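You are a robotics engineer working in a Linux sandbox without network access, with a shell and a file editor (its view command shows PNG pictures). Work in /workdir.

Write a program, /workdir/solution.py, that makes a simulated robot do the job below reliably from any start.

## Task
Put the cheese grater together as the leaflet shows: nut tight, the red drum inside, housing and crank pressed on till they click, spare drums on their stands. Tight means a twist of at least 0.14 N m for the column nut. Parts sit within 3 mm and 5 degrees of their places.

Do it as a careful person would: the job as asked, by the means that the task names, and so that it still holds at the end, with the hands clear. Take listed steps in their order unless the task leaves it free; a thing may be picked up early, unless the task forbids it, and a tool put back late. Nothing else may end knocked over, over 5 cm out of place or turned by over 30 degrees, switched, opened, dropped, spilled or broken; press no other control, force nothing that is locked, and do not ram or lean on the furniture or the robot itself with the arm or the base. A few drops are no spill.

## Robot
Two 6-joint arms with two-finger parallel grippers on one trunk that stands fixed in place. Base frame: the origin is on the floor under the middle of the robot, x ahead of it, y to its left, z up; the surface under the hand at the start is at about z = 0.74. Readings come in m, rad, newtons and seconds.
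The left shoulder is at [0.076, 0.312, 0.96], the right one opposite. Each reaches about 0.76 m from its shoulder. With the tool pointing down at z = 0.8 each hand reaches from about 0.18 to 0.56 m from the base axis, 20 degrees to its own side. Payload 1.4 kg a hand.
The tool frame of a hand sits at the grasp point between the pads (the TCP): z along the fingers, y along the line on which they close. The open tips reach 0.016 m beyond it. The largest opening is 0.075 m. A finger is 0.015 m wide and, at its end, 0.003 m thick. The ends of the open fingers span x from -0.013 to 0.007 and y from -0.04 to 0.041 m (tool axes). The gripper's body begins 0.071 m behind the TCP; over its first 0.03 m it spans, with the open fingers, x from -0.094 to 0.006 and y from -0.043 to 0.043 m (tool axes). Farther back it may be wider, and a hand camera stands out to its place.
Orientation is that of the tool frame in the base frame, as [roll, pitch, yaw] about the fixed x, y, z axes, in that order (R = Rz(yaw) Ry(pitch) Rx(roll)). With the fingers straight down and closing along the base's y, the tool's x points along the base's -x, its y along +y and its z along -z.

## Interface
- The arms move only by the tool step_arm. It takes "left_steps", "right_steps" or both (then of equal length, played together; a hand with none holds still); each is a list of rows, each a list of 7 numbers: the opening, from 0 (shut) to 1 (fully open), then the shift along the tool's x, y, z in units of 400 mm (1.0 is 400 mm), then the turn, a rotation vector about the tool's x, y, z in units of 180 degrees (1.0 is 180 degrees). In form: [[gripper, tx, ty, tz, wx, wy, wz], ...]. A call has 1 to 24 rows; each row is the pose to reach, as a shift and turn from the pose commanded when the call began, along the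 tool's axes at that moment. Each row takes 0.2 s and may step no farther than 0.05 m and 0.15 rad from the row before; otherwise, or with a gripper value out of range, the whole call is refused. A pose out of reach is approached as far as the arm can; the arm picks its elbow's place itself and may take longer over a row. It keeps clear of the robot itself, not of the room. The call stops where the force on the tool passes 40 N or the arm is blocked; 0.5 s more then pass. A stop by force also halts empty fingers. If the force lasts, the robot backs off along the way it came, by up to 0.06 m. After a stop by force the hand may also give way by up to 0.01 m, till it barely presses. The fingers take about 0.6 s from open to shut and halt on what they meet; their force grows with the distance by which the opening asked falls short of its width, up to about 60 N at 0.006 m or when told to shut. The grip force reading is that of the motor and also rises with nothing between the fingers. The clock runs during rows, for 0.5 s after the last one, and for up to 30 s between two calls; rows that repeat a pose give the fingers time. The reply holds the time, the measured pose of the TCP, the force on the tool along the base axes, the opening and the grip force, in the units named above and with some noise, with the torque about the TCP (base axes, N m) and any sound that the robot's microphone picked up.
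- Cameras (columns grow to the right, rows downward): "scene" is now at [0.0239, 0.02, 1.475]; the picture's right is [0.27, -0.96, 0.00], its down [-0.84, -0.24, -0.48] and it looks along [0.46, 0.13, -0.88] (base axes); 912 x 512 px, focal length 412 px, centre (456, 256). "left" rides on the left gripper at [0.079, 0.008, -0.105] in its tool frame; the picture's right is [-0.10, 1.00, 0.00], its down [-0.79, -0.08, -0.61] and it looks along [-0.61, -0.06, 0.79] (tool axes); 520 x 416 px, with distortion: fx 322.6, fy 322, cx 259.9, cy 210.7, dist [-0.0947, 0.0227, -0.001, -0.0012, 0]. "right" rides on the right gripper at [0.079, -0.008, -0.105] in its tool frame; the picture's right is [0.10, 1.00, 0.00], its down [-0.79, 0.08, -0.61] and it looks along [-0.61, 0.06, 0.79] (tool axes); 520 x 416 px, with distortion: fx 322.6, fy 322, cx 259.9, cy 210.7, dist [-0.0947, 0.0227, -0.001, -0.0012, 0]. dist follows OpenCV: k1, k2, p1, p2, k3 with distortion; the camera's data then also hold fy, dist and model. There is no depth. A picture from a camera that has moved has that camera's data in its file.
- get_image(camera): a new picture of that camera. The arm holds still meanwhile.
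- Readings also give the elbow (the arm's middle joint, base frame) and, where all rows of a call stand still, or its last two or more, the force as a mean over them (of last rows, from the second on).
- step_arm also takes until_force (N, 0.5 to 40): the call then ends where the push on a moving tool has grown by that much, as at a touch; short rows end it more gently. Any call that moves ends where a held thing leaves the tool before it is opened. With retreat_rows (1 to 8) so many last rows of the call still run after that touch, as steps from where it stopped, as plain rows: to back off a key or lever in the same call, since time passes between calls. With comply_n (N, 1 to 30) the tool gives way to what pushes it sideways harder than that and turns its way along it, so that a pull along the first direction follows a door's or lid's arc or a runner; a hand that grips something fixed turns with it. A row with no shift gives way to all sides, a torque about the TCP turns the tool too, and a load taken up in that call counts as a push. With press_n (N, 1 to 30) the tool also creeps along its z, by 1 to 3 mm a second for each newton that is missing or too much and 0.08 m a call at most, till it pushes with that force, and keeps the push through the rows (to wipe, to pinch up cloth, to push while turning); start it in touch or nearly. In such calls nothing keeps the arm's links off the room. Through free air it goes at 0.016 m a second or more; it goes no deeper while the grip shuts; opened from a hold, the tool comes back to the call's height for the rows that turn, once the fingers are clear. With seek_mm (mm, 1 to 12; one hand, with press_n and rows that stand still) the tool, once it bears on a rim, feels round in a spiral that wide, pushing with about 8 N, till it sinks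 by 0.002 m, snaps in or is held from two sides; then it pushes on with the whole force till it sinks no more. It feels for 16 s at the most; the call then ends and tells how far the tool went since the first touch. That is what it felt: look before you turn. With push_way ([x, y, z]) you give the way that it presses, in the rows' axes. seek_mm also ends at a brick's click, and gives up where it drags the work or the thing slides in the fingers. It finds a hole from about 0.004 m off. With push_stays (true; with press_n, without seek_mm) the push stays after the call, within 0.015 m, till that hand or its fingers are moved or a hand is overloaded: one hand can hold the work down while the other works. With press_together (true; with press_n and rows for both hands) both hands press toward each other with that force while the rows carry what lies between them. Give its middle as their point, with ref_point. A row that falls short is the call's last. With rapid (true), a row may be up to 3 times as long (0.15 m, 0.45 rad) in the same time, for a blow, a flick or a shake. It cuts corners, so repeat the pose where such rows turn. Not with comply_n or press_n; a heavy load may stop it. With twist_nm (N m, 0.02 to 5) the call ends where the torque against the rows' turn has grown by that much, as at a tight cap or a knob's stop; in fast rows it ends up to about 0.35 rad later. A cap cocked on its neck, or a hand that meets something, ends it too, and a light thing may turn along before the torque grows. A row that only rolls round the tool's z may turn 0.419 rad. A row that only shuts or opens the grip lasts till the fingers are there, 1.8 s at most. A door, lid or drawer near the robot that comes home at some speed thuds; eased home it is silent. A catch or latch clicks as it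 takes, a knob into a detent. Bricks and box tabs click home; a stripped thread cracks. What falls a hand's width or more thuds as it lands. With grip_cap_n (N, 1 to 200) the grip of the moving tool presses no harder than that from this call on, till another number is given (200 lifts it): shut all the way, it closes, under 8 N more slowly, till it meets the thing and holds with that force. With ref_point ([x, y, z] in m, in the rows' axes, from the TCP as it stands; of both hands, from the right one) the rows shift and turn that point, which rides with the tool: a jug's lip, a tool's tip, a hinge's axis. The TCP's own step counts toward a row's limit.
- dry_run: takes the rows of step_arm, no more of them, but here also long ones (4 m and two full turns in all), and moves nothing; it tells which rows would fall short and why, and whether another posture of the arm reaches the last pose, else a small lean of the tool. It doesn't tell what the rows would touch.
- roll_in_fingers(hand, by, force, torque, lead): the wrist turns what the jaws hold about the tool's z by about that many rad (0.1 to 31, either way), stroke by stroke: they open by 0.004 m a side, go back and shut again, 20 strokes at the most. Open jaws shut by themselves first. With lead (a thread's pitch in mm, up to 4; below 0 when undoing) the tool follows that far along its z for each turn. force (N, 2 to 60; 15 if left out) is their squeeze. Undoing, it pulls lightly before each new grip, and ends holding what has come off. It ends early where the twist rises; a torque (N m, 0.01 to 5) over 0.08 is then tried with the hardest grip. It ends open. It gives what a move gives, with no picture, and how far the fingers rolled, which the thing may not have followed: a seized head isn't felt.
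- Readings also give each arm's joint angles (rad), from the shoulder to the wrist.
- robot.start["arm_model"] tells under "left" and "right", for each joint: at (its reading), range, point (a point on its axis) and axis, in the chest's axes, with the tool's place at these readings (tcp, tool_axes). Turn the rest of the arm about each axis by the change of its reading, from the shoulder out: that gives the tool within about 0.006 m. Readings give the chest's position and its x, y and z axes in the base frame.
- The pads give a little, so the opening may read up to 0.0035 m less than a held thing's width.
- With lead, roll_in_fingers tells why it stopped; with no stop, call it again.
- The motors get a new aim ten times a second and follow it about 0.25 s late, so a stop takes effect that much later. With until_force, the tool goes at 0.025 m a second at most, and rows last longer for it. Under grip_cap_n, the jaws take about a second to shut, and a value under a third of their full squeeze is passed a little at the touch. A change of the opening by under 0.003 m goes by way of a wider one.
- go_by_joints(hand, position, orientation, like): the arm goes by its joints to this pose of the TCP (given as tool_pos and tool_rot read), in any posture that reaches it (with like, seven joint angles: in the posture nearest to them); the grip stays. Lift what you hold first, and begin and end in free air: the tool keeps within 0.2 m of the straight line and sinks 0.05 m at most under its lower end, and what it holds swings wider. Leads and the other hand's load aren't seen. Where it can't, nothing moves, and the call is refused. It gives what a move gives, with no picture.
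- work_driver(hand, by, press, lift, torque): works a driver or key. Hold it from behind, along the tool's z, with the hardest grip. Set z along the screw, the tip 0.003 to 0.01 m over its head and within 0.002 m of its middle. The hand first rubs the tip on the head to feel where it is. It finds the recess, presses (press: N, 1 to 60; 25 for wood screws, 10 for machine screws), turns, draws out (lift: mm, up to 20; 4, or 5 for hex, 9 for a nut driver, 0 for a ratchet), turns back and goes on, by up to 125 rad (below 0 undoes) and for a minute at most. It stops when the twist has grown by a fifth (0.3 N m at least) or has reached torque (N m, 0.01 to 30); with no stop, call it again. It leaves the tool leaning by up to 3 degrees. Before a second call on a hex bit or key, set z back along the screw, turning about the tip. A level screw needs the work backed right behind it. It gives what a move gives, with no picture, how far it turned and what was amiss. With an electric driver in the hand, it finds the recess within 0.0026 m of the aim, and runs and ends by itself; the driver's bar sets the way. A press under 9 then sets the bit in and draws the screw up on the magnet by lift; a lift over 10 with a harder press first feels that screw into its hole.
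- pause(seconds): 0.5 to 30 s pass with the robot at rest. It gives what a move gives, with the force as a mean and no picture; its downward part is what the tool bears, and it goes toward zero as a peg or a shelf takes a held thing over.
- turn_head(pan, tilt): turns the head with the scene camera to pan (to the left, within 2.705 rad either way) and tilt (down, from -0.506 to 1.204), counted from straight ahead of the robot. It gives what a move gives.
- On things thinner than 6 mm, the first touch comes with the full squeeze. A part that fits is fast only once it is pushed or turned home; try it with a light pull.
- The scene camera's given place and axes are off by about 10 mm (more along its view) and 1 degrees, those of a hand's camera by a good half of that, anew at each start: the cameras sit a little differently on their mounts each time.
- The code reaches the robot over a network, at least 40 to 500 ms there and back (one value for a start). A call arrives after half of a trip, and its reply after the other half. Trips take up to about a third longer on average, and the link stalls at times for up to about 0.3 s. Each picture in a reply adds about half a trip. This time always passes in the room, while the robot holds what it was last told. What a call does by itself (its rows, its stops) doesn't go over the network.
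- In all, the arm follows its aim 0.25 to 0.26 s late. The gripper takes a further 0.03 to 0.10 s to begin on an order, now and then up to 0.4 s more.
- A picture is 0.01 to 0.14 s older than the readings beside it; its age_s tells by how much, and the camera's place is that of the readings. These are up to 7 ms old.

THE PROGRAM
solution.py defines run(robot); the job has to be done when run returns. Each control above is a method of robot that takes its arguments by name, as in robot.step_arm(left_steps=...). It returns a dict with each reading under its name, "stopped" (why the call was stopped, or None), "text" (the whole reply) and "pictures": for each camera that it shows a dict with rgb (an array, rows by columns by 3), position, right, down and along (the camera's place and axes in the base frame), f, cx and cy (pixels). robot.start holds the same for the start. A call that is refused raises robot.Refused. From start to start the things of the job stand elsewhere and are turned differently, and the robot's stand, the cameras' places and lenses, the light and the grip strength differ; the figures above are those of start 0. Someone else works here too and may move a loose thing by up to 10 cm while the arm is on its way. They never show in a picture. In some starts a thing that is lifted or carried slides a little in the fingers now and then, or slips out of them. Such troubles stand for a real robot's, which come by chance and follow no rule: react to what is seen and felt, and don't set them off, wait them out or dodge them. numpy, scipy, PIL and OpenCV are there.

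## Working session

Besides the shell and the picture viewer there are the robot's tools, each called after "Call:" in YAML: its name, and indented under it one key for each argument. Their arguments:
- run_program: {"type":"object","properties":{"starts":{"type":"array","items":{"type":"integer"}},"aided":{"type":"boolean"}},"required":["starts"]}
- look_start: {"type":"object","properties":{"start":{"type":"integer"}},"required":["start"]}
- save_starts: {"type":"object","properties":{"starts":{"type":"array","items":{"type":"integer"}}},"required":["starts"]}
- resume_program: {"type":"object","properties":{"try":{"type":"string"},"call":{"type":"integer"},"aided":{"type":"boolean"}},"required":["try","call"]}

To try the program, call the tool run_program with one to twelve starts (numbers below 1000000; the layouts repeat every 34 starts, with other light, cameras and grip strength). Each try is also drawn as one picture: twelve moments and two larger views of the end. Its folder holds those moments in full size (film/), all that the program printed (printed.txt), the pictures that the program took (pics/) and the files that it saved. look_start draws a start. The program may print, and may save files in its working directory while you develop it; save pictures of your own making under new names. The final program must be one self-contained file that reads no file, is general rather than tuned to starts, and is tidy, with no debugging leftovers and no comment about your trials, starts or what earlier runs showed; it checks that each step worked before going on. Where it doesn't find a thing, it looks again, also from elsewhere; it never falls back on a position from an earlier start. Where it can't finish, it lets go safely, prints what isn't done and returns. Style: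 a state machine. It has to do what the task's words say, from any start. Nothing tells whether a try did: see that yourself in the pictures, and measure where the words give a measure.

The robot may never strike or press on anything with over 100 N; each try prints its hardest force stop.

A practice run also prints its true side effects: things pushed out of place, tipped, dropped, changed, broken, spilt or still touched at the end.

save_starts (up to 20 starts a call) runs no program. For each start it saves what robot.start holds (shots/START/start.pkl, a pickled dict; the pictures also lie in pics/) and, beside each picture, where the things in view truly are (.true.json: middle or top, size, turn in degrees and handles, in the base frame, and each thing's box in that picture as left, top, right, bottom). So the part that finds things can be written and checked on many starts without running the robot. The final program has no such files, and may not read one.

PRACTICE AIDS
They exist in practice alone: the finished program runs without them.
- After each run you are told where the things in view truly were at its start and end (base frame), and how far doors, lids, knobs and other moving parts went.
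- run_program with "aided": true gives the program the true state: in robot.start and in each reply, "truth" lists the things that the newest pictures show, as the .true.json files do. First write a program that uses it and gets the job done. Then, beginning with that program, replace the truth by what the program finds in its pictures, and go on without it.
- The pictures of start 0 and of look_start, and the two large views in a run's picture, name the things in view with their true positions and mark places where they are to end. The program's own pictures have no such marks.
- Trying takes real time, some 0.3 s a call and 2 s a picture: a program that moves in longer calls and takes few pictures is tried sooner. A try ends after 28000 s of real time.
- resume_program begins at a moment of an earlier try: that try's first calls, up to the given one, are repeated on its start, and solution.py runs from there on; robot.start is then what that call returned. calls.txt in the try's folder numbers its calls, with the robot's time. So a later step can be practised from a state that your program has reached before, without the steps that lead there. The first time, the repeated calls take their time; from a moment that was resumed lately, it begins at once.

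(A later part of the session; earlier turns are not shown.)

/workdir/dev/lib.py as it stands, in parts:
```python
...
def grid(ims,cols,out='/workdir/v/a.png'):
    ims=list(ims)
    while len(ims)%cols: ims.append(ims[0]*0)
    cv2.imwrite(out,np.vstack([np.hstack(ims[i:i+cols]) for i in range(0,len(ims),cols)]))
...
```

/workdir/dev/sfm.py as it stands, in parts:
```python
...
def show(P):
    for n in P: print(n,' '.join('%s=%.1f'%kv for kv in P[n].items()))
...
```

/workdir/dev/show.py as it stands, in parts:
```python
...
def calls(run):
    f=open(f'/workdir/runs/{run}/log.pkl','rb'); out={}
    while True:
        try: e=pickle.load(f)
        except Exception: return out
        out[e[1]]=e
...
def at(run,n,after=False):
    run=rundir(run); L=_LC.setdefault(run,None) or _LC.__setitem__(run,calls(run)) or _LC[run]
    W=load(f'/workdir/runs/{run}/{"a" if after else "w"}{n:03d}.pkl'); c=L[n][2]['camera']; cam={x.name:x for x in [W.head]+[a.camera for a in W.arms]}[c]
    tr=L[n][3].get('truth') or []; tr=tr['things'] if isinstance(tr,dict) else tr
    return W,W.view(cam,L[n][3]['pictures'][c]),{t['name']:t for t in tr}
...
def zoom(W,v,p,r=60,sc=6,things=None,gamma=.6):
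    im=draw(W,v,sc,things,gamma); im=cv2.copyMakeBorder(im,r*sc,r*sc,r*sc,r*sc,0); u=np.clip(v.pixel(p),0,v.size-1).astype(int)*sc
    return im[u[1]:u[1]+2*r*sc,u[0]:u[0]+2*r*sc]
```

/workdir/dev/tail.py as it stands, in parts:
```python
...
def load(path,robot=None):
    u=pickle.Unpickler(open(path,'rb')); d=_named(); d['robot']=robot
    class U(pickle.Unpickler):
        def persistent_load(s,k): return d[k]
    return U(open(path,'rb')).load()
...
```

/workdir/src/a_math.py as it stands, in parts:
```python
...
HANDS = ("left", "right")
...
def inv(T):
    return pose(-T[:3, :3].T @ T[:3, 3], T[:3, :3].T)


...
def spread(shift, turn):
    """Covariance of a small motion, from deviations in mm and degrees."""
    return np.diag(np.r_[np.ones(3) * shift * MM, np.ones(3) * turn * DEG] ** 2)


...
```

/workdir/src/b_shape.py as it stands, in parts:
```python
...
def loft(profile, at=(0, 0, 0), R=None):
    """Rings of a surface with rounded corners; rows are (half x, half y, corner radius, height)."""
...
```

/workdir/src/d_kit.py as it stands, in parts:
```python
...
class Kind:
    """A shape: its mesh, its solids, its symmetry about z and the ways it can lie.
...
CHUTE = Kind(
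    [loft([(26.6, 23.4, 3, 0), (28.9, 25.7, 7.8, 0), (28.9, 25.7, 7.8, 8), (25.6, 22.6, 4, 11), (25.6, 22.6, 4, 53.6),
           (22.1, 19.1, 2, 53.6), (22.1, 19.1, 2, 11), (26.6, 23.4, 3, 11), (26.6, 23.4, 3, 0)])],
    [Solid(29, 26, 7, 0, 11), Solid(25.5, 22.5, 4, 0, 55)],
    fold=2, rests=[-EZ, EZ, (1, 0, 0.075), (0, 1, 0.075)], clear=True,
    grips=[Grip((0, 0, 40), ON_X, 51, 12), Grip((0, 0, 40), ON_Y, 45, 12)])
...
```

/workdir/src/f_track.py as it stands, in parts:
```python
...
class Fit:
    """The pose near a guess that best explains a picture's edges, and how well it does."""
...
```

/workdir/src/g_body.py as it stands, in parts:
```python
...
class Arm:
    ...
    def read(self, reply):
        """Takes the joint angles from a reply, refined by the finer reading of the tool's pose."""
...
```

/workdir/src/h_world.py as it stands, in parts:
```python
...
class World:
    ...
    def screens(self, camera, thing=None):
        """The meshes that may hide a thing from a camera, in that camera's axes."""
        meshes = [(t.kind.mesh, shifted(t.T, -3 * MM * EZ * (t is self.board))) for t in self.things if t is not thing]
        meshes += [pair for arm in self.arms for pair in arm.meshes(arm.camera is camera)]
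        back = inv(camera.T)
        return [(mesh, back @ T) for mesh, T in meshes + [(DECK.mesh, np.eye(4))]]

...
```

```bash
cd /workdir; cat src/m_job.py dev/tail.py dev/sum.py dev/show.py dev/cut.sh dev/mk.py dev/e5.py dev/ed.py
```

```text
# ----------------------------------------------------------------------------
# The job
# ----------------------------------------------------------------------------

class Job:
    """The state machine. Each state is a method that returns the next one, or None at the end."""

    MOST_MISHAPS, MOST_REVIEWS = 7, 3

    def __init__(self, robot):
        self.world = World(robot.start)
        self.planner = Planner(self.world)
        self.driver = Driver(robot, self.world, self.planner)
        self.eyes = Eyes(robot, self.world, self.planner, self.driver)
        self.fitter = Fitter(self.world, self.planner, self.driver, self.eyes)
        self.part = self.transfer = self.joint = None
        self.mishaps = self.reviews = 0
        self.shunned = []

    def step(self, state):
        try:
            return state()
        except (Mishap, np.linalg.LinAlgError) as mishap:
            return self.retry(self.recover, mishap)

    def retry(self, state, trouble):
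        print(f"Trouble: {trouble}.")
        self.mishaps += 1
        return state if self.mishaps <= self.MOST_MISHAPS else self.finish

    def survey(self):
        """Finds the base and the parts with the head's camera."""
        self.driver.park()
        for pan, tilt in ((0.0, 1.1), (0.25, 0.95), (-0.25, 0.95), (0.0, 1.2)):
            self.eyes.turn_head(pan, tilt)
            view = self.eyes.look(self.world.head)
            if self.world.find_base(view):
                self.eyes.take_stock(view)
                return self.calibrate
        raise Mishap("the base is nowhere to be seen")

    def calibrate(self):
        world = self.world
        for arm in world.arms:
            self.driver.rest(world.other(arm))
            self.eyes.calibrate(arm)
        self.eyes.sweep(world.loose)
        world.clutter = np.array([world.parts[name].middle[:2] for name in ("red drum", "crank")])
        return self.choose

    def choose(self):
        """Takes up the leaflet's next step."""
        self.part = next((part for part in self.world.parts.values() if not part.seated), None)
        self.mishaps, self.shunned, self.driver.latched = 0, [], False
        if self.part is None:
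            return self.review
        return self.inspect if self.part.known and self.eyes.all_in_place() else self.search

    def search(self):
        world, part = self.world, self.part
        self.driver.park()
        view = self.eyes.look(world.head)
        if world.track(view, world.base) is False:
            world.find(view, world.base, world.base.middle, 0.12)
        self.eyes.take_stock(view)
        self.eyes.sweep([part], [np.r_[part.middle[:2], TABLE + 0.03]] * (self.transfer is not None))
        if not part.known:
            raise Mishap(f"the {part.name} is nowhere to be seen")
        return self.inspect

    def inspect(self):
        """Sees from close by how the part lies."""
        world, part = self.world, self.part
        if part.kind is CRANK:
            self.eyes.read_shaft()
        view = self.eyes.look_at(self.eyes.nearer_arm(part.middle), part.middle, 0.14 + 1.6 * part.kind.mesh.radius,
                                 lambda sight: 4 * np.abs(sight[:, 2] + 0.78), [part])
        if view is not None and not (world.find(view, part, part.middle) or world.find(view, part, part.middle, 0.12)):
            part.known = False
            raise Mishap(f"the {part.name} is not where it was")
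        return self.plan

    def plan(self):
        self.transfer = self.planner.transfer(self.part, self.shunned)
        if self.transfer is None or len(self.shunned) > 2 * self.MOST_MISHAPS:
            raise Mishap(f"no hand can take the {self.part.name} to its place")
        return self.pick

    def pick(self):
        self.driver.rest(self.world.other(self.transfer.arm))
        if not self.fitter.approach(self.part, self.transfer):
            raise Mishap(f"the {self.part.name} is not where it was")
        self.shunned.append((self.transfer.arm, self.transfer.family))
        self.fitter.grasp(self.part, self.transfer)
        return self.carry

    def carry(self):
        """Takes the part to its seat, or to a stopover from which it can be taken there."""
        world, part, arm, target = self.world, self.part, self.transfer.arm, self.transfer.target
        joint = CrankJoint if part.kind is CRANK else Joint
        if world.engaged(part):
            self.joint = joint(self.fitter, arm, world.nearest_home(part))
            return self.fit
        self.fitter.lift(arm)
        for _ in range(2 * target.seat):
            goal = self.planner.placing(arm, self.planner.seats(part))
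            if goal is not None:
                self.joint = joint(self.fitter, arm, shifted(goal, KIT[part.name].short * world.way(part)))
                if self.joint.bring():
                    return self.fit
        self.joint = None
        self.fitter.set_down(arm, None if target.seat else target)
        return self.inspect

    def fit(self):
        self.joint.fit()
        self.joint = None
        return {"nut": self.tighten, "red drum": self.push_home}.get(self.part.name, self.verify)

    def tighten(self):
        wrench = Wrench(self.fitter, self.part)
        wrench.tighten()
        self.fitter.back_off(wrench.arm)
        self.world.fix(self.part)
        return self.choose

    def push_home(self):
        prop = Prop(self.fitter, self.world.arms[0])
        prop.bring()
        prop.push(Prop.LIGHT + min(self.mishaps, 3))
        prop.leave()
        self.part.local = self.world.nearest_home(self.part)
        self.part.loosen(spread(np.array([0.5, 0.5, 2]), 0.5), self.part.T)
        return self.verify

    def verify(self):
        """Looks, from several sides if need be, whether the part is at its place."""
        world, part, arm, seen = self.world, self.part, self.transfer.arm, False
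        for attempt in range(3):
            view = self.eyes.look_again(arm, part) if attempt else self.eyes.look(arm.camera)
            if view is not None and world.track(view, part, [spread(3, 3), spread(8, 8)], pose(part.middle)):
                seen, (shift, turn) = True, world.misfit(part)
                if part.kind is NUT and world.engaged(part):
                    return self.tighten
                if shift < 2.6 and turn < 4 and (self.driver.latched or not KIT[part.name].catch):
                    world.fix(part)
                    return self.choose
        if not seen:
            part.known = False
            raise Mishap(f"the {part.name} is not seen at its place")
        nearly = part.name == "red drum" and world.engaged(part) and world.misfit(part)[0] < 20
        return self.retry(self.push_home if nearly else self.plan, f"the {part.name} is not home")

    def review(self):
        """Clears the hands away and checks that the parts which merely stand there still do."""
        world = self.world
        self.driver.park()
        view = self.eyes.look(world.head)
        self.reviews += 1
        for part in (world.parts[name] for name in ("green drum", "blue drum", "pusher", "cup")):
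            if self.reviews < self.MOST_REVIEWS and world.track(view, part, [spread(2, 1)], pose(part.middle)) is False:
                self.part, part.seated = part, False
                part.ride_on(None)
                return self.verify
        return self.finish

    def free_hands(self):
        """A part that is held is left in its seat if it has entered that, and else put down."""
        joint, self.joint = self.joint, None
        for arm in sorted(self.world.arms, key=lambda arm: arm.load is None):
            if arm.load is not None:
                self.driver.grip(arm, 0.0)
            if arm.holding and not (joint and joint.entered()):
                if joint and joint.near():
                    joint.withdraw()
                self.fitter.set_down(arm)
            elif arm.opening < OPEN:
                self.fitter.let_go(arm)

    def recover(self):
        world, part = self.world, self.part
        self.free_hands()
        if part is None:
            return self.calibrate if world.base.known else self.survey
        if part.known and world.misfit(part)[0] < KIT[part.name].stroke / MM + 8:
            return self.verify
        return self.search

    def finish(self):
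        for step in (self.free_hands, self.driver.park):
            try:
                step()
            except Mishap as mishap:
                print(f"Trouble: {mishap}.")
        missing = [part.name for part in self.world.parts.values() if not part.seated]
        print("Not done: " + ", ".join(missing) + "." if missing else "The grater is assembled.")


def run(robot):
    job = Job(robot)
    state = job.survey
    while state is not None:
        state = job.step(state)

# ---- dev harness ----
import pickle, io, time, traceback, os, sys
np.set_printoptions(precision=1,suppress=True,linewidth=200)
_G=globals()
_TN={'base':'grater base','column':'grater column','nut':'column nut','green drum':'fine drum','blue drum':'medium drum','red drum':'coarse drum','housing':'grater housing','crank':'grater crank','chute':'feed chute','pusher':'food pusher','cup':'catch cup'}
_OUT=[None]
def say(*a):
    if _OUT[0] is None: _OUT[0]=open('o.txt','w')
    _OUT[0].write(' '.join(map(str,a))+'\n'); _OUT[0].flush()
def _named():
    d={k:v for k,v in _G.items() if isinstance(v,Kind) or (isinstance(v,type) and v.__module__==Kind.__module__)}
    for k,v in list(d.items()):
        if isinstance(v,Kind) and v in GRASPS: d['grasps '+k]=GRASPS[v]
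    return d
class _P(pickle.Pickler):
    def __init__(s,f): super().__init__(f); s.ids={id(v):k for k,v in _named().items()}
    def persistent_id(s,o): return 'robot' if isinstance(o,Rec) else s.ids.get(id(o))
def dump(o,path):
    with open(path,'wb') as f: _P(f).dump(o)
def load(path,robot=None):
    u=pickle.Unpickler(open(path,'rb')); d=_named(); d['robot']=robot
    class U(pickle.Unpickler):
        def persistent_load(s,k): return d[k]
    return U(open(path,'rb')).load()
class Rec:
    def __init__(s,r,n=0): s.r=r; s.start=r.start; s.Refused=r.Refused; s.n=n; s.f=open('log.pkl','wb'); s.truth={}; s.last=r.start; s.job=None; pickle.dump(('start',n,{},r.start),s.f)
    def after(s):
        if s.job and os.path.exists('w%03d.pkl'%s.n): dump(s.job.world,'a%03d.pkl'%s.n)
    def __getattr__(s,name):
        def f(**kw):
            s.after(); r=getattr(s.r,name)(**kw); s.n+=1
            pickle.dump((name,s.n,kw,r),s.f); s.f.flush()
            if name=='get_image':
                s.truth={t['name']:t for t in (r.get('truth') or [])} if not isinstance(r.get('truth'),dict) else {t['name']:t for t in r['truth']['things']}
                if s.job: dump(s.job.world,'w%03d.pkl'%s.n)
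                say('  #%d pic %s'%(s.n,kw['camera']))
            else:
                s.last=r
                notes=[l for l in r['text'].split('\n') if l and not l.startswith(('left_','right_','chest','head','clock','right joints','left joints','stop'))]
                if notes or r['stopped']: say('  #%d NOTE'%s.n,r['stopped'],notes)
            return r
        return f
def _hook(rec):
    tr,fit,find,settle=World.track,World.fit,World.find,Driver.settle
    def fit2(w,v,t,sl):
        r=fit(w,v,t,sl)
        if not sl.any() or r[0].quality>_G['_FIT'].quality+.05: _G['_FIT']=r[0]
        return r
    def terr(t):
        e=rec.truth.get(_TN.get(t.name)); return '' if e is None else 'err %s tilt %.1f/%d'%((t.middle-e['centre'])*1e3,np.arccos(np.clip(t.T[2,2],-1,1))/DEG,e['tilt'])
    def tr2(w,v,t,*a,**k):
        r=tr(w,v,t,*a,**k); f=_G['_FIT']
        if r is not None and (r is False or VERBOSE or t is rec.job.part): say('     %s %s q%.2f n%d s%.0f d%s %s'%(t.name,r,f.quality,f.contour.count,f.surprise(),np.r_[f.step[:3]*1e3,f.step[3:6]/DEG],terr(t)))
        return r
    def find2(w,v,t,*a,**k):
        r=find(w,v,t,*a,**k); say('     find',t.name,r,'%.2f'%getattr(t,'score',0),terr(t) if r else ''); return r
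    def settle2(d,arm,T,*a,**k):
        n=rec.n; r=settle(d,arm,T,*a,**k); g=gap(arm.tool.T,T)
        if VERBOSE: say('  settle',rec.n-n,g[:3]*1e3,g[3:]/DEG,'drag',arm.drag.ravel()*1e3)
        return r
    adv,twist,height,glide=Joint.advance,Wrench.twist,Wrench.height,Joint.push
    def adv2(j,*a,**k): adv(j,*a,**k); st(j,'to %.0f'%(a[0]*1e3))
    def twist2(w):
        r=twist(w); say('   twist %.2f'%r,REC.last[w.arm.hand+'_wrist_torque'],w.arm.width,gap(w.path()[-1],w.arm.tool.T)[:3]*1e3); return r
    def height2(w):
        r=height(w); say('   height %.1f'%(r*1e3)); tru('nut','base'); return r
    def glide2(j,f,r=0.):
        glide(j,f,r); st(j,'push %.0f roll %.0f'%(f[-1],np.ravel(r)[-1]/DEG))
    Joint.advance,Wrench.twist,Wrench.height,Joint.push=adv2,twist2,height2,glide2
    sv=World.shaft_vote
    def sv2(w,v):
        z=sv(w,v); say('   shaft vote %.3f %.1f'%(abs(z),np.angle(z)/6/DEG)); return z
    World.shaft_vote=sv2
    _G['print']=lambda *a: say('PRINT',*a)
    World.track,World.fit,World.find,Driver.settle=tr2,fit2,find2,settle2
def drive(robot,stop=None):
    rec=Rec(robot,RESUME[1] if RESUME else 0); _hook(rec); _G['REC']=rec
    if RESUME:
        job,name=load('/workdir/runs/%s/s%03d.pkl'%RESUME,rec); state=getattr(job,name)
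    else: job=Job(rec); state=job.survey
    rec.job=job; t0=time.time()
    try:
        while state:
            dump((job,state.__name__),'s%03d.pkl'%rec.n)
            say('== #%d t=%.0f real=%.0f cpu=%.0f %s %s'%(rec.n,rec.last.get('clock',0),time.time()-t0,time.process_time(),state.__name__,job.part.name if job.part else ''))
            if stop and stop(job,state): break
            name=state.__name__; state=job.step(state) if hasattr(job,'step') else state()
            if name=='plan' and job.transfer: t=job.transfer; say('   plan',t.arm.hand,'tilt %.0f'%(np.arccos(-(job.part.T@t.grasp)[2,2])/DEG),'at',t.grasp[:3,3]*1e3,'w',t.width,'seat',t.target.seat,'cost %.1f'%t.cost)
            if name=='verify': p=job.part; say('   misfit %.1f mm %.1f deg'%job.world.misfit(p),'in base',(inv(job.world.base.T)@p.T)[:3,3]*1e3); tru(p.name,'base')
    except Exception: say(traceback.format_exc())
    rec.after(); return job
def st(j,tag):
    a=j.arm; o=[j.height()]; d=gap(j.support.T@j.goal,j.part.T); say('   >',tag,'#%d'%REC.n,'h %.1f'%(o[0]*1e3),d[:3]*1e3,d[3:]/DEG,'F',REC.last[a.hand+'_ft_force'],'w',a.width,*([] if not getattr(j,'prop',None) else ['P',gap(j.prop.hand_at(0),j.prop.arm.tool.T)[:3]*1e3,REC.last[j.prop.arm.hand+'_ft_force']]))
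def tru(*ns):
    for n in ns:
        e=REC.truth.get(_TN[n])
        if e: say('   truth',n,e['centre'],e['yaw'],e['tilt'])
"""sum.py [n runs | prefix]: one line per part"""
import sys,glob,re,os
a=sys.argv[1] if len(sys.argv)>1 else sorted(os.listdir('/workdir/runs'))[-1][:3]
os.system('date')
for r in sorted(glob.glob(f'/workdir/runs/{a}*')):
    print('####',os.path.basename(r)); o=''; dabs=0; part='-'
    if not os.path.exists(r+'/o.txt'): print(open(r+'/printed.txt').read()[-600:]); continue
    for l in open(r+'/o.txt'):
        m=re.match(r'== #(\d+) t=(\d+).*cpu=\d+ (\w+) ?(.*)',l)
        if m:
            n,t,s,p=m.groups()
            if s=='choose': o+=(' d%d'%dabs if dabs else '')+' |'; dabs=0
            elif p!=part: part=p; o+=' %s#%s'%(p[:3].upper(),n)
            if s=='search': o+=' search'
        elif 'plan ' in l: w=l.split(); o+=' %s%s%s'%(w[1][0],w[3],'' if 'seat True' in l else '*')
        elif '> to' in l: dabs+=1
        elif 'misfit' in l: w=l.split(); o+=' (%s,%s)'%(w[1],w[3])
        elif 'PRINT' in l: o+=' [#%s %s]'%(n,l[6:].replace('Trouble: ','').replace('; the commanded pose is now the measured one','').strip()[:90])
        elif 'heard' in l: o+=' <%s>'%re.search(r"heard: ([^']*)",l).group(1)
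        elif 'NOTE stopped' in l: o+=' <stop%s>'%l.split()[0]
        elif 'Error' in l: o+=' !!'+l.strip()
    print(o,'t=',t)
"""show.py run n n n : pictures with the belief (as of the next saved state) drawn in"""
exec(open('/workdir/dev/lib.py').read()); VERBOSE=0; exec(open('/workdir/dev/tail.py').read())
def calls(run):
    f=open(f'/workdir/runs/{run}/log.pkl','rb'); out={}
    while True:
        try: e=pickle.load(f)
        except Exception: return out
        out[e[1]]=e
def rundir(r): return os.path.basename(sorted(glob.glob(f'/workdir/runs/{r}*'))[0])
def world_at(run,n,after=False):
    if not after: return load(f'/workdir/runs/{run}/w{n:03d}.pkl')
    fs=sorted((int(os.path.basename(f)[1:-4])+(.5 if '/s' in f[-10:] else 0),f) for f in glob.glob(f'/workdir/runs/{run}/[sw][0-9]*.pkl'))
    f=([f for k,f in fs if k>n] or [fs[-1][1]])[0]; o=load(f); return o if isinstance(o,World) else o[0].world
if __name__=='__main__' and len(sys.argv)>2 and sys.argv[0].endswith('show.py'):
    run=rundir(sys.argv[1]); L=calls(run); ims=[]
    for a in sys.argv[2:]:
        raw=a.endswith('r'); n=int(a.rstrip('r')); c=L[n][2]['camera']; p=L[n][3]['pictures'][c]
        f=f'/workdir/runs/{run}/a{n:03d}.pkl'; W=load(f) if os.path.exists(f) else world_at(run,n)
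        cam={x.name:x for x in [W.head]+[a.camera for a in W.arms]}[c]; v=W.view(cam,p)
        im=draw(W,v,1.7 if len(sys.argv)>3 else 2.4,things=[W.leaflet] if raw else None)
        if c=='scene' and len(sys.argv)>3: im=im[150:721,333:1217]
        ims.append(im)
    grid(ims,min(2,len(ims)))
def at(run,n,after=False):
    run=rundir(run); L=_LC.setdefault(run,None) or _LC.__setitem__(run,calls(run)) or _LC[run]
    W=load(f'/workdir/runs/{run}/{"a" if after else "w"}{n:03d}.pkl'); c=L[n][2]['camera']; cam={x.name:x for x in [W.head]+[a.camera for a in W.arms]}[c]
    tr=L[n][3].get('truth') or []; tr=tr['things'] if isinstance(tr,dict) else tr
    return W,W.view(cam,L[n][3]['pictures'][c]),{t['name']:t for t in tr}
_LC={}
def zoom(W,v,p,r=60,sc=6,things=None,gamma=.6):
    im=draw(W,v,sc,things,gamma); im=cv2.copyMakeBorder(im,r*sc,r*sc,r*sc,r*sc,0); u=np.clip(v.pixel(p),0,v.size-1).astype(int)*sc
    return im[u[1]:u[1]+2*r*sc,u[0]:u[0]+2*r*sc]
# cut.sh run from to
awk -v a=$2 -v b=$3 '{ if (match($0,/#[0-9]+/)) n=substr($0,RSTART+1,RLENGTH-1)+0; if (n>=a && n<=b) print }' /workdir/runs/$1*/o.txt | grep -v 'truth base' | sed 's/ real=[0-9]* cpu=[0-9]*//; s/  */ /g' | cut -c1-${4:-125}
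"""mk.py [experiment file] [run dir, call]"""
import glob,sys,os
s=''.join(open(f).read() for f in sorted(glob.glob('/workdir/src/*.py')))
a=sys.argv[1:]
if a:
    s+='\nVERBOSE=%s\nRESUME=%r\n'%(os.environ.get('V','0'),(a[1],int(a[2])) if len(a)>1 else None)+open('/workdir/dev/tail.py').read()
    s+=open(a[0]).read() if a[0]!='-' else 'def run(robot): drive(robot)\n'
compile(s,'s','exec'); open('/workdir/solution.py','w').write(s)
def run(robot): drive(robot,lambda j,s:j.mishaps>=4)
def sub(f,*pairs):
    f=f if '/' in f else __import__('glob').glob(f'/workdir/src/{f}_*.py')[0]
    s=open(f).read()
    for a,b in zip(pairs[::2],pairs[1::2]):
        if isinstance(a,tuple):
            i=s.index(a[0]); j=s.index(a[1],i+1) if a[1] else len(s); s=s[:i]+b+s[j:]
        else:
            assert a in s,(f,a)
            s=s.replace(a,b)
    open(f,'w').write(s)
```

```bash
cd /workdir; python3 dev/sum.py 024; bash dev/cut.sh 024_start44 258 330 | head -70; cat dev/lib.py
```

```text
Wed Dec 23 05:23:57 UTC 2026
#### 024_start37
 #0 | COL#24 r1 (0.4,0.3) d2 | NUT#42 r1 d1 | GRE#126 l0 (1.7,0.5) d1 | BLU#145 l20 (0.9,0.1) d1 | HOU#166 [#166 the housing is not where it was.] search r20 <snap> (1.0,0.9) d2 | RED#197 l30 (1.2,0.1) d5 | CRA#226 r1 <snap> [#258 the crank is not home.] (4.2,5.5) r22 [#263 the crank is not where it was.] [#270 the crank is not seen at its place.] (3.8,8.7) [#275 a pose was out of reach.] t= 637
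#### 024_start44
 #0 | COL#24 r0 (1.0,0.9) d2 | NUT#44 r0 d1 | GRE#125 l0 (1.9,0.4) d1 | BLU#145 l20 (1.0,0.2) d1 | HOU#162 r0* r20 <snap> (0.9,1.6) d2 | RED#199 l30 (0.6,0.3) d5 | CRA#226 r2 <snap> (1.4,1.4) d1 | CHU#258 r40 [#274 the chute is not home.] (4.1,0.3) r20 [#285 the chute is not home.] (4.0,0.5) r29 [#296 the chute is not home.] (3.8,0.5) r30 [#307 the chute is not home.] (4.2,0.7) t= 835
#### 024_start55
 #0 | COL#24 r0 (0.5,0.3) d4 | NUT#52 r11 d1 | GRE#132 l20 (1.3,0.3) d1 | BLU#151 l30 (0.8,0.3) d2 | HOU#170 r11 <snap> (1.4,1.4) d1 | RED#193 l29 (1.9,0.3) d6 | CRA#221 r2 <snap> (1.6,3.3) d1 | CHU#254 [#257 no hand can take the chute to its place.] search [#263 the chute is not where it was.] search r16 [#277 the chute is not seen in the hand.] [#279 the chute is not seen in the hand.] t= 616
#### 024_start64
 #0 | COL#24 r20 (1.1,1.1) d2 | NUT#44 r25 <stop#124> <stop#125> d1 | GRE#130 l1 (0.9,0.4) d2 | BLU#152 l0 (1.6,0.3) d1 | HOU#172 r30 <snap> (1.2,1.9) d2 | RED#196 l20 (1.3,0.3) d6 | CRA#228 r2 <snap> (2.2,2.4) d1 | CHU#259 r23 [#278 the chute is not home.] (4.3,0.5) l19 [#291 the chute is not home.] (3.6,0.7) l29 [#302 the chute is not home.] (3.4,0.6) l30 [#314 the chute is not home.] (4.1,0.5) t= 760
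 #258 pic scene
 crank False q0.40 n26 s3 d[-0.2 -0.4 0.6 0.1 0.1 0.1] err [ 12.7 -12.8 38.7] tilt 89.7/90
 chute True q0.68 n156 s2 d[0.3 0.1 0.3 0. 0. 0. ] err [ 5.5 -17.2 -15.2] tilt 16.5/0
== #258 t=699 inspect chute
 #261 pic right
 chute True q0.48 n645 s0 d[-0. -0. -0. 0. -0. -0.] err [ -7.4 -10. 1.1] tilt 0.3/0
 find chute True 0.95 err [ -7.4 -10. 1.1] tilt 0.3/0
== #261 t=711 plan chute
 plan right tilt 40 at [-0. -4.4 41.5] w 0.051000000000000004 seat True cost 1.3
== #261 t=711 pick chute
 #263 pic right
 chute True q0.49 n645 s1 d[-0.9 0.9 -0.1 0.2 -0. -0.1] err [-7.1 -9.7 1.9] tilt 0.2/0
== #265 t=723 carry chute
 #267 pic right
 chute True q0.48 n649 s1 d[-0. -0.3 -1.1 -0.1 0.2 0.1] err [ -6.5 -10.6 1.3] tilt 0.8/0
 #269 pic right
 crank False q0.29 n169 s10 d[ 0.6 -1.5 1.9 -0.1 -1.1 -0.4] err [ 12.7 -12.5 38.6] tilt 89.7/89
 chute True q0.42 n649 s1 d[ 0. -0. 0.8 0.1 -0.2 -0.1] err [ -5.5 -11.8 -0.5] tilt 0.6/1
== #269 t=732 fit chute
 #271 pic right
 crank False q0.27 n173 s7 d[ 0.6 -0.9 2. -0.8 -0.3 -0.1] err [ 12.7 -12.4 38.7] tilt 89.7/89
 chute True q0.43 n648 s1 d[ 0. -0.1 -0.2 -0.2 0.2 -0. ] err [ -6.7 -12. -0. ] tilt 0.5/1
 > to -2 #272 h -3.3 [-0.4 -0.5 -3.3] [-0. 0.3 0.1] F [-0.6, 0.2, 0.9] w 0.054
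== #274 t=742 verify chute
 #275 pic right
 crank False q0.31 n154 s10 d[ 0.5 -1. 2.2 -1. -1.4 -0.7] err [ 12.7 -12.4 38.6] tilt 89.7/89
 chute True q0.47 n589 s0 d[ 0.7 -0.2 -0.8 0.1 0.3 0.1] err [ -6.6 -11.4 0. ] tilt 0.7/0
 #277 pic right
 chute True q0.53 n595 s4 d[-0.8 -1. 0. 0.2 -0.3 -0.3] err [ -5.9 -11.6 -0.5] tilt 0.4/0
 #279 pic right
 crank False q0.25 n148 s12 d[ 0.5 -0.5 0.6 0.4 0.2 0.7] err [ 12.7 -12.5 38.6] tilt 89.7/89
 chute True q0.47 n600 s4 d[ 0.4 0.1 -0.3 -0.4 0.1 0.1] err [ -5.9 -11.5 -0.6] tilt 0.3/0
PRINT Trouble: the chute is not home.
 misfit 4.1 mm 0.3 deg in base [ 54.1 -34.6 166.6]
 truth chute [0.417, -0.043, 0.946] -90.0 0
== #279 t=754 plan chute
 plan right tilt 20 at [-0. -3.6 42.9] w 0.051000000000000004 seat True cost 0.4
== #279 t=754 pick chute
 #281 pic right
 crank False q0.30 n162 s20 d[ 0.5 0.2 2. -0.6 0.6 -0.1] err [ 12.8 -12.6 38.6] tilt 89.7/89
 chute True q0.52 n588 s1 d[-0.2 -0.1 -0.7 0.9 -0.2 0.1] err [ -6. -11.8 -0.4] tilt 1.1/0
== #283 t=764 carry chute
== #283 t=764 fit chute
== #285 t=767 verify chute
 #286 pic right
 crank False q0.27 n168 s20 d[ 0.5 0.1 1.9 -0.5 0.7 0. ] err [ 12.7 -12.6 38.6] tilt 89.7/89
 chute True q0.54 n602 s1 d[ 0.6 0.2 -0.5 -0.5 -0.2 -0.4] err [ -6.6 -11.6 0. ] tilt 0.7/0
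 #288 pic right
 crank False q0.29 n189 s24 d[-1.5 -0.7 0.7 -0.6 0.3 -1.8] err [ 12.8 -12.6 38.6] tilt 89.7/89
 chute True q0.54 n590 s9 d[-1.1 0.1 -1.1 -0. -0.1 0.2] err [ -5.9 -11.9 -0.5] tilt 0.8/0
 #290 pic right
 chute True q0.47 n555 s5 d[ 0. 0.2 1.2 0. -0.1 -0. ] err [ -6. -11.5 -0.6] tilt 0.8/0
PRINT Trouble: the chute is not home.
 misfit 4.0 mm 0.5 deg in base [ 54.4 -34.9 166.6]
 truth chute [0.417, -0.043, 0.946] -90.0 0
== #290 t=780 plan chute
 plan right tilt 29 at [-0. -4.1 42.3] w 0.051000000000000004 seat True cost 0.6
== #290 t=780 pick chute
 #292 pic right
 crank False q0.35 n161 s7 d[ 0.1 -0.1 0.3 -0.4 0. 0.3] err [ 14.6 -11.9 37.5] tilt 90.0/89
 chute True q0.50 n600 s0 d[-0. 0.3 -0.5 -0.2 0. 0.2] err [ -6.2 -11.6 -0.3] tilt 0.6/0
== #294 t=792 carry chute
== #294 t=792 fit chute
== #296 t=796 verify chute
 #297 pic right
 crank False q0.34 n164 s12 d[-0.2 -0.2 0. -0.7 -0.5 0.1] err [ 14.7 -11.8 37.5] tilt 90.0/89
 chute True q0.48 n586 s1 d[ 1.1 0.5 -0.8 -0.2 1. 0.2] err [ -6.8 -12.4 0.4] tilt 0.4/0
 #299 pic right
 crank False q0.38 n272 s32 d[-0.8 -0.6 1.5 -0.5 -1. 0.6] err [ 14.7 -11.8 37.5] tilt 90.0/89
 chute True q0.51 n596 s5 d[-1.1 0.3 -0.2 0. -0.6 0.1] err [ -6. -12.5 -0.2] tilt 0.6/0
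import glob,os,pickle,sys,time,json
for f in sorted(glob.glob('/workdir/src/*.py')): exec(compile(open(f).read(),f,'exec'))
np.set_printoptions(precision=2,suppress=True,linewidth=200)
def Z(x,y,z,a): return pose([x,y,z],rot(EZ*a*DEG))
TN={'base':'grater base','board':'grater board','column':'grater column','nut':'column nut','green drum':'fine drum','blue drum':'medium drum','red drum':'coarse drum','housing':'grater housing','crank':'grater crank','chute':'feed chute','pusher':'food pusher','cup':'catch cup'}
KN=dict(zip(TN,[BASE,BOARD,COLUMN,NUT,DRUM,DRUM,DRUM,HOUSING,CRANK,CHUTE,PUSHER,CUP]))
def truths(s):
    T={}
    for c in ['scene','left','right']:
        for t in json.load(open(f'/workdir/shots/{s}/pics/000_{c}.true.json'))['things']: T[t['name']]=t
    c=T['coarse drum']['centre']
    T.setdefault('grater base',dict(centre=[c[0]+.145,c[1]-.22,.768],yaw=-90,tilt=0,size=[.26,.16,.032]))
    T.setdefault('grater board',dict(centre=[c[0]+.09,c[1]-.22,.759],yaw=-90,tilt=0,size=[.86,.33,.038]))
    return T
def truepose(n,t):
    if n=='red drum': return pose(t['centre'],rot(EX*np.pi/2))@pose([0,0,-.0495])
    if n=='crank': return pose(t['centre'],rot(EX*np.pi/2))@pose([-.0275,0,-.028])
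    if t['tilt']>1: return None
    return Z(*t['centre'],t['yaw'])@pose([0,0,-t['size'][2]/2])
def grid(ims,cols,out='/workdir/v/a.png'):
    ims=list(ims)
    while len(ims)%cols: ims.append(ims[0]*0)
    cv2.imwrite(out,np.vstack([np.hstack(ims[i:i+cols]) for i in range(0,len(ims),cols)]))
def draw(W,v,sc=2,things=None,gamma=.75):
    im=cv2.resize(v.rgb[...,::-1],None,fx=sc,fy=sc,interpolation=cv2.INTER_CUBIC); im=(255*(im/255.)**gamma).astype(np.uint8)
    for t in things or W.things:
        A=inv(v.T)@t.T; c=Contour(v,t.kind,A,W.screens(v.camera,t))
        if c.count:
            for u in c.pixels(A)[0]: cv2.circle(im,tuple(np.round(((u+.5)*sc-.5)*16).astype(int)),12,(255,255,0),-1,cv2.LINE_AA,4)
    return im
def err(th,t):
    e=(th.middle-t['centre'])*1e3; tilt=np.arccos(np.clip(th.T[2,2],-1,1))/DEG-t['tilt']; f=th.kind.fold
    yaw=wrap((np.arctan2(th.T[1,0],th.T[0,0])-t['yaw']*DEG)*f)/f/DEG if f and t['tilt']<30 else 0
    return np.r_[e,tilt,yaw]
def fakeworld(s):
    d=pickle.load(open(f'/workdir/shots/{s}/start.pkl','rb')); T=truths(s); W=World(d)
    for a in W.arms: a.q=REST.copy(); a.tool.follow(a.q)
    for t in [W.base,W.board,*W.parts.values()]:
        e=T.get(TN[t.name])
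        if e is None: continue
        P=truepose(t.name,e)
        if P is None:
            R=min(t.kind.rests,key=lambda R:abs(np.arccos(R[2,2])/DEG-e['tilt'])); P=t.kind.laid(rot(EZ*e['yaw']*DEG)@R,np.array(e['centre']),e['foot_top_z'][0] if e['tilt']>30 else .752)
        t.put(None,P,spread(0,0)); t.known=True
    W.leaflet.put(None,W.base.T@pose([0,.14,-.012]),spread(0,0)); W.leaflet.known=True
    return W
```

```bash
cd /workdir; python3 - <<'E'
import json
for t in json.load(open('shots/4/pics/000_scene.true.json'))['things']:
    print({k:v for k,v in t.items() if k not in('box',)})
E
grep -h "w 0\." runs/024_*/o.txt | grep "> to" | awk '{print $NF}' | sort | uniq -c; ls runs/024_start44 | grep -v pkl
```

```text
{'name': 'grater column', 'centre': [0.381, -0.299, 0.795], 'size': [0.044, 0.122, 0.086], 'yaw': 125.0, 'tilt': 0, 'foot_top_z': [0.752, 0.838]}
{'name': 'coarse drum', 'centre': [0.257, 0.332, 0.784], 'size': [0.058, 0.058, 0.099], 'yaw': 0.0, 'tilt': 90, 'foot_top_z': [0.755, 0.813]}
{'name': 'fine drum', 'centre': [0.46, 0.311, 0.802], 'size': [0.058, 0.058, 0.099], 'yaw': 91.0, 'tilt': 0, 'foot_top_z': [0.752, 0.851]}
{'name': 'medium drum', 'centre': [0.47, 0.49, 0.802], 'size': [0.058, 0.058, 0.099], 'yaw': 142.0, 'tilt': 0, 'foot_top_z': [0.752, 0.851]}
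{'name': 'feed chute', 'centre': [0.333, -0.196, 0.779], 'size': [0.058, 0.052, 0.055], 'yaw': 164.0, 'tilt': 0, 'foot_top_z': [0.752, 0.807]}
{'name': 'food pusher', 'centre': [0.286, 0.485, 0.793], 'size': [0.051, 0.045, 0.083], 'yaw': -80.0, 'tilt': 0, 'foot_top_z': [0.752, 0.835]}
{'name': 'catch cup', 'centre': [0.37, 0.398, 0.778], 'size': [0.057, 0.057, 0.052], 'yaw': 26.0, 'tilt': 0, 'foot_top_z': [0.752, 0.804]}
{'name': 'column nut', 'centre': [0.278, 0.103, 0.761], 'size': [0.028, 0.028, 0.018], 'yaw': -50.0, 'tilt': 0, 'foot_top_z': [0.752, 0.77]}
{'name': 'grater housing', 'centre': [0.483, -0.091, 0.801], 'size': [0.074, 0.061, 0.098], 'yaw': 88.0, 'tilt': 0, 'foot_top_z': [0.752, 0.85]}
{'name': 'grater crank', 'centre': [0.249, -0.116, 0.763], 'size': [0.077, 0.022, 0.056], 'yaw': 0.0, 'tilt': 90, 'foot_top_z': [0.752, 0.774]}
{'name': 'grater board', 'centre': [0.347, 0.112, 0.759], 'size': [0.86, 0.33, 0.038], 'yaw': -90.0, 'tilt': 0, 'foot_top_z': [0.74, 0.778]}
{'name': 'grater base', 'centre': [0.402, 0.112, 0.768], 'size': [0.26, 0.16, 0.032], 'yaw': -90.0, 'tilt': 0, 'foot_top_z': [0.752, 0.784]}
{'name': 'green napkin', 'centre': [0.3, 0.783, 0.76], 'corners': [[0.311, 0.679, 0.741], [0.321, 0.91, 0.754], [0.282, 0.927, 0.741], [0.283, 0.662, 0.741]], 'top_z': 0.801, 'own_corners': [[0.321, 0.768, 0.74], [0.283, 0.662, 0.741], [0.346, 0.743, 0.751], [0.282, 0.927, 0.741]], 'lies_open': 0.18}
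{'name': 'red striped towel', 'centre': [0.555, 0.732, 0.759], 'corners': [[0.664, 0.616, 0.764], [0.729, 0.771, 0.742], [0.48, 0.833, 0.741], [0.464, 0.699, 0.741]], 'top_z': 0.808, 'own_corners': [[0.53, 0.819, 0.753], [0.464, 0.699, 0.741], [0.542, 0.623, 0.742], [0.729, 0.771, 0.742]], 'lies_open': 0.31}
      1 -0.5]
      1 0.0265
      1 0.0266
      1 0.0268
      1 0.027
      2 0.0292
      8 0.0333
      2 0.0444
      1 0.0445
      2 0.0499
      3 0.0503
      2 0.0504
      3 0.0507
      1 0.0508
      2 0.051
      1 0.0511
      1 0.0539
      1 0.054
      6 0.0565
      5 0.0566
      6 0.0567
      5 0.0568
      1 0.0]
      1 0.5]
      1 1.6]
calls.txt
film
film.png
o.txt
pics
printed.txt
solution.py
```

```bash
cd /workdir; cat > /tmp/w.py <<'E'
import sys; sys.argv=['x']
exec(open('/workdir/dev/show.py').read())
for r in ['024_start44','024_start64','024_start55']:
    L=calls(r); 
    print(r,[(n,h[0],e[3][h+'_grip_width']) for n,e in L.items() if n>255 and e[0]=='step_arm' for h in HANDS if e[2].get(h+'_steps') and e[2][h+'_steps'][0][0]==0 and 'grip_cap_n' in e[2]])
E
python3 /tmp/w.py; grep -h -A1 "plan chute" runs/024_start{44,64,55}/o.txt | grep "  plan"
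```

```text
024_start44 [(265, 'r', 0.054), (283, 'r', 0.0544), (294, 'r', 0.054), (305, 'r', 0.048)]
024_start64 [(267, 'r', 0.0539), (289, 'l', 0.0542), (300, 'l', 0.0545), (312, 'l', 0.0484)]
024_start55 [(277, 'r', 0.0499), (280, 'r', 0.0499)]
   plan right tilt 40 at [-0.  -4.4 41.5] w 0.051000000000000004 seat True cost 1.3
   plan right tilt 20 at [-0.  -3.6 42.9] w 0.051000000000000004 seat True cost 0.4
   plan right tilt 29 at [-0.  -4.1 42.3] w 0.051000000000000004 seat True cost 0.6
   plan right tilt 30 at [ 4.1 -0.  42.3] w 0.045 seat True cost 0.7
   plan right tilt 23 at [-0.   4.4 41.5] w 0.051000000000000004 seat True cost 0.8
   plan left tilt 19 at [-0.   3.6 42.9] w 0.051000000000000004 seat True cost 0.3
   plan left tilt 29 at [-0.   4.1 42.3] w 0.051000000000000004 seat True cost 0.6
   plan left tilt 30 at [ 4.1 -0.  42.3] w 0.045 seat True cost 0.7
   plan right tilt 16 at [-0.   3.6 42.9] w 0.051000000000000004 seat True cost 0.2
```

View /workdir/runs/024_start44/film.png

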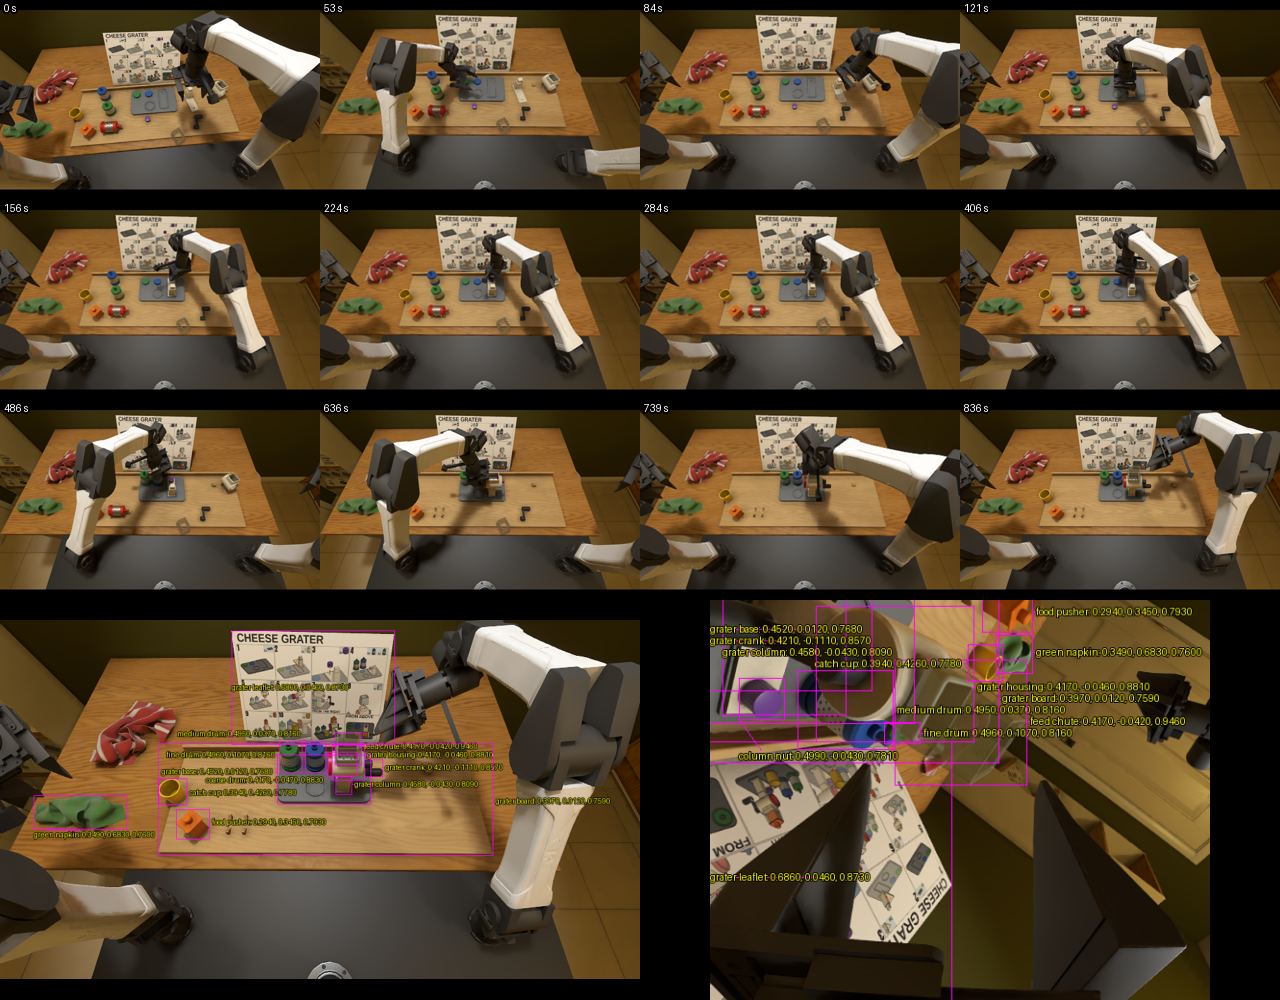

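```bash
cd /workdir; cat > /tmp/c.py <<'E'
import sys; sys.argv=['x']
exec(open('/workdir/dev/show.py').read())
ims=[]
for r,n in [('024_start44',263),('024_start64',265),('024_start44',277)]:
    try:
        W,v,tr=at(r,n,True); c=W.parts['chute']
        ims+=[zoom(W,v,c.middle,85,3,[W.leaflet],.8),zoom(W,v,c.middle,85,3,[c],.8)]
    except Exception as e: print(r,n,e)
grid(ims[0::2]+ims[1::2],len(ims)//2)
E
python3 /tmp/c.py; grep "pic" runs/024_start64/o.txt | awk '{printf "%s%s ",$1,substr($3,1,1)}' | tail -c 200
```

```text
024_start64 265 [Errno 2] No such file or directory: '/workdir/runs/024_start64/a265.pkl'
#231r #233r #235r ==t #237r #241r #243r #245l #249r #258r #259s #262r ==t #264r #269r #271r #275r #279r #281r #283r ==t #286l #292l #294l #296l ==t #298l #303l #305l #307l ==t #309l #315l #317l #319l 
```

View /workdir/v/a.png

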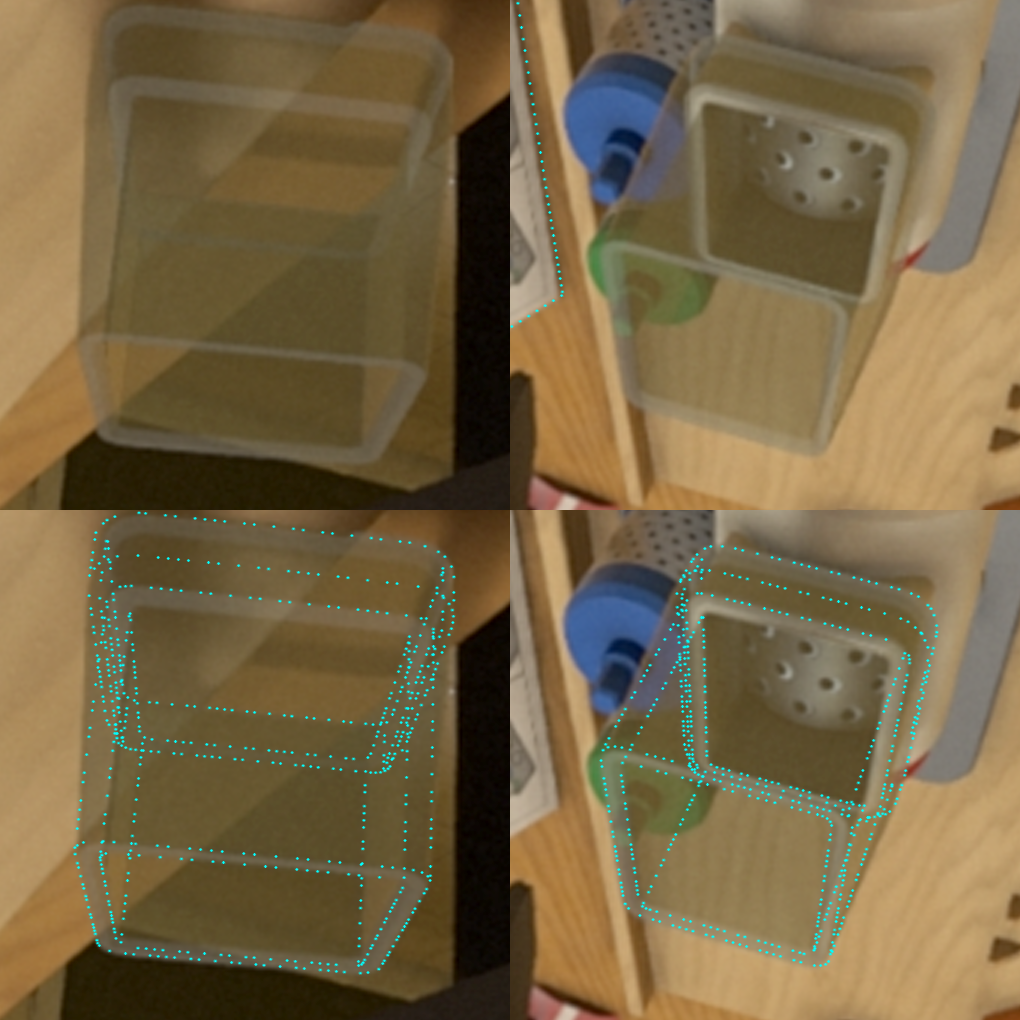

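```bash
cd /workdir; cat > dev/c1.py <<'E'
import sys; sys.argv=['x']
exec(open('/workdir/dev/show.py').read())
D=[]
for r,ns in [('024_start44',(261,263,267,277,279,288)),('024_start64',(262,264,269,281,283,294))]:
    for n in ns:
        W,v,tr=at(r,n,True); c=W.parts['chute']; D.append((v,inv(v.T)@c.T,W.screens(v.camera,c)))
def kind(p):
    ax,ay,ar,bx,by,br,dx,dy,dr,ex,ey,er,top,ledge,zc=p
    prof=[(ax,ay,ar,0),(bx,by,br,0),(bx,by,br,zc),(dx,dy,dr,top),(ex,ey,er,top),(ex,ey,er,ledge),(ax,ay,ar,ledge),(ax,ay,ar,0)]
    k=Kind([loft(prof)],CHUTE.solids,fold=2,clear=True); m=k.mesh
    ring=np.array(m.ends)//20
    m.rank[(ring[0]==2)&(ring[1]==2)]=9
    return k
def score(p,upd=False):
    k=kind(p); q=[]
    for i,(v,A,s) in enumerate(D):
        f=Fit(v,k,A,spread(.7,.7),s); q.append(f.quality)
        if upd: D[i]=(v,f.A,s)
    return np.array(q)
if __name__=='__main__':
  p=np.array([25.8,22.8,4,28.9,25.7,7.8,25.2,22.2,4.5,22.1,19.1,2,53.6,11,12.])
  for _ in range(3): q=score(p,True)
  print(q,q.mean()); best=q.mean()
  for it in range(3):
    for i in range(len(p)):
        st=[.4,.4,1,.4,.4,1,.4,.4,1,.4,.4,.7,.5,.5,3][i]
        for s in (1,-1):
            ok=False
            while True:
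                t=p.copy(); t[i]+=s*st
                if t[i]<=0: break
                m=score(t).mean()
                if m>best+2e-4: best,p,ok=m,t,True
                else: break
            if ok: break
    q=score(p,True); best=score(p).mean(); print(np.round(p,2).tolist(),np.round(q,2).tolist(),best,flush=True)
E
time OMP_NUM_THREADS=1 timeout 560 python3 dev/c1.py
```

```text
[0.5 0.6 0.6 0.6 0.6 0.6 0.5 0.5 0.5 0.6 0.6 0.6] 0.5713517598850394
[25.4, 22.0, 4.0, 28.5, 26.1, 7.8, 25.2, 22.2, 4.5, 21.7, 18.7, 1.3, 54.1, 11.0, 9.0] [0.53, 0.58, 0.65, 0.65, 0.65, 0.69, 0.56, 0.53, 0.5, 0.62, 0.66, 0.69] 0.6099629742934634
[25.4, 22.0, 4.0, 28.5, 26.1, 7.8, 25.2, 22.2, 4.5, 21.7, 18.7, 1.3, 54.1, 11.0, 9.0] [0.53, 0.58, 0.65, 0.65, 0.65, 0.69, 0.56, 0.53, 0.5, 0.62, 0.66, 0.69] 0.6096439789466718
[25.4, 22.0, 4.0, 28.5, 26.1, 7.8, 25.2, 22.2, 4.5, 21.7, 18.7, 1.3, 54.1, 11.0, 9.0] [0.53, 0.58, 0.65, 0.65, 0.64, 0.69, 0.56, 0.53, 0.5, 0.62, 0.66, 0.69] 0.6095560048660796
real	0m59.874s
user	0m59.501s
sys	0m0.275s
```

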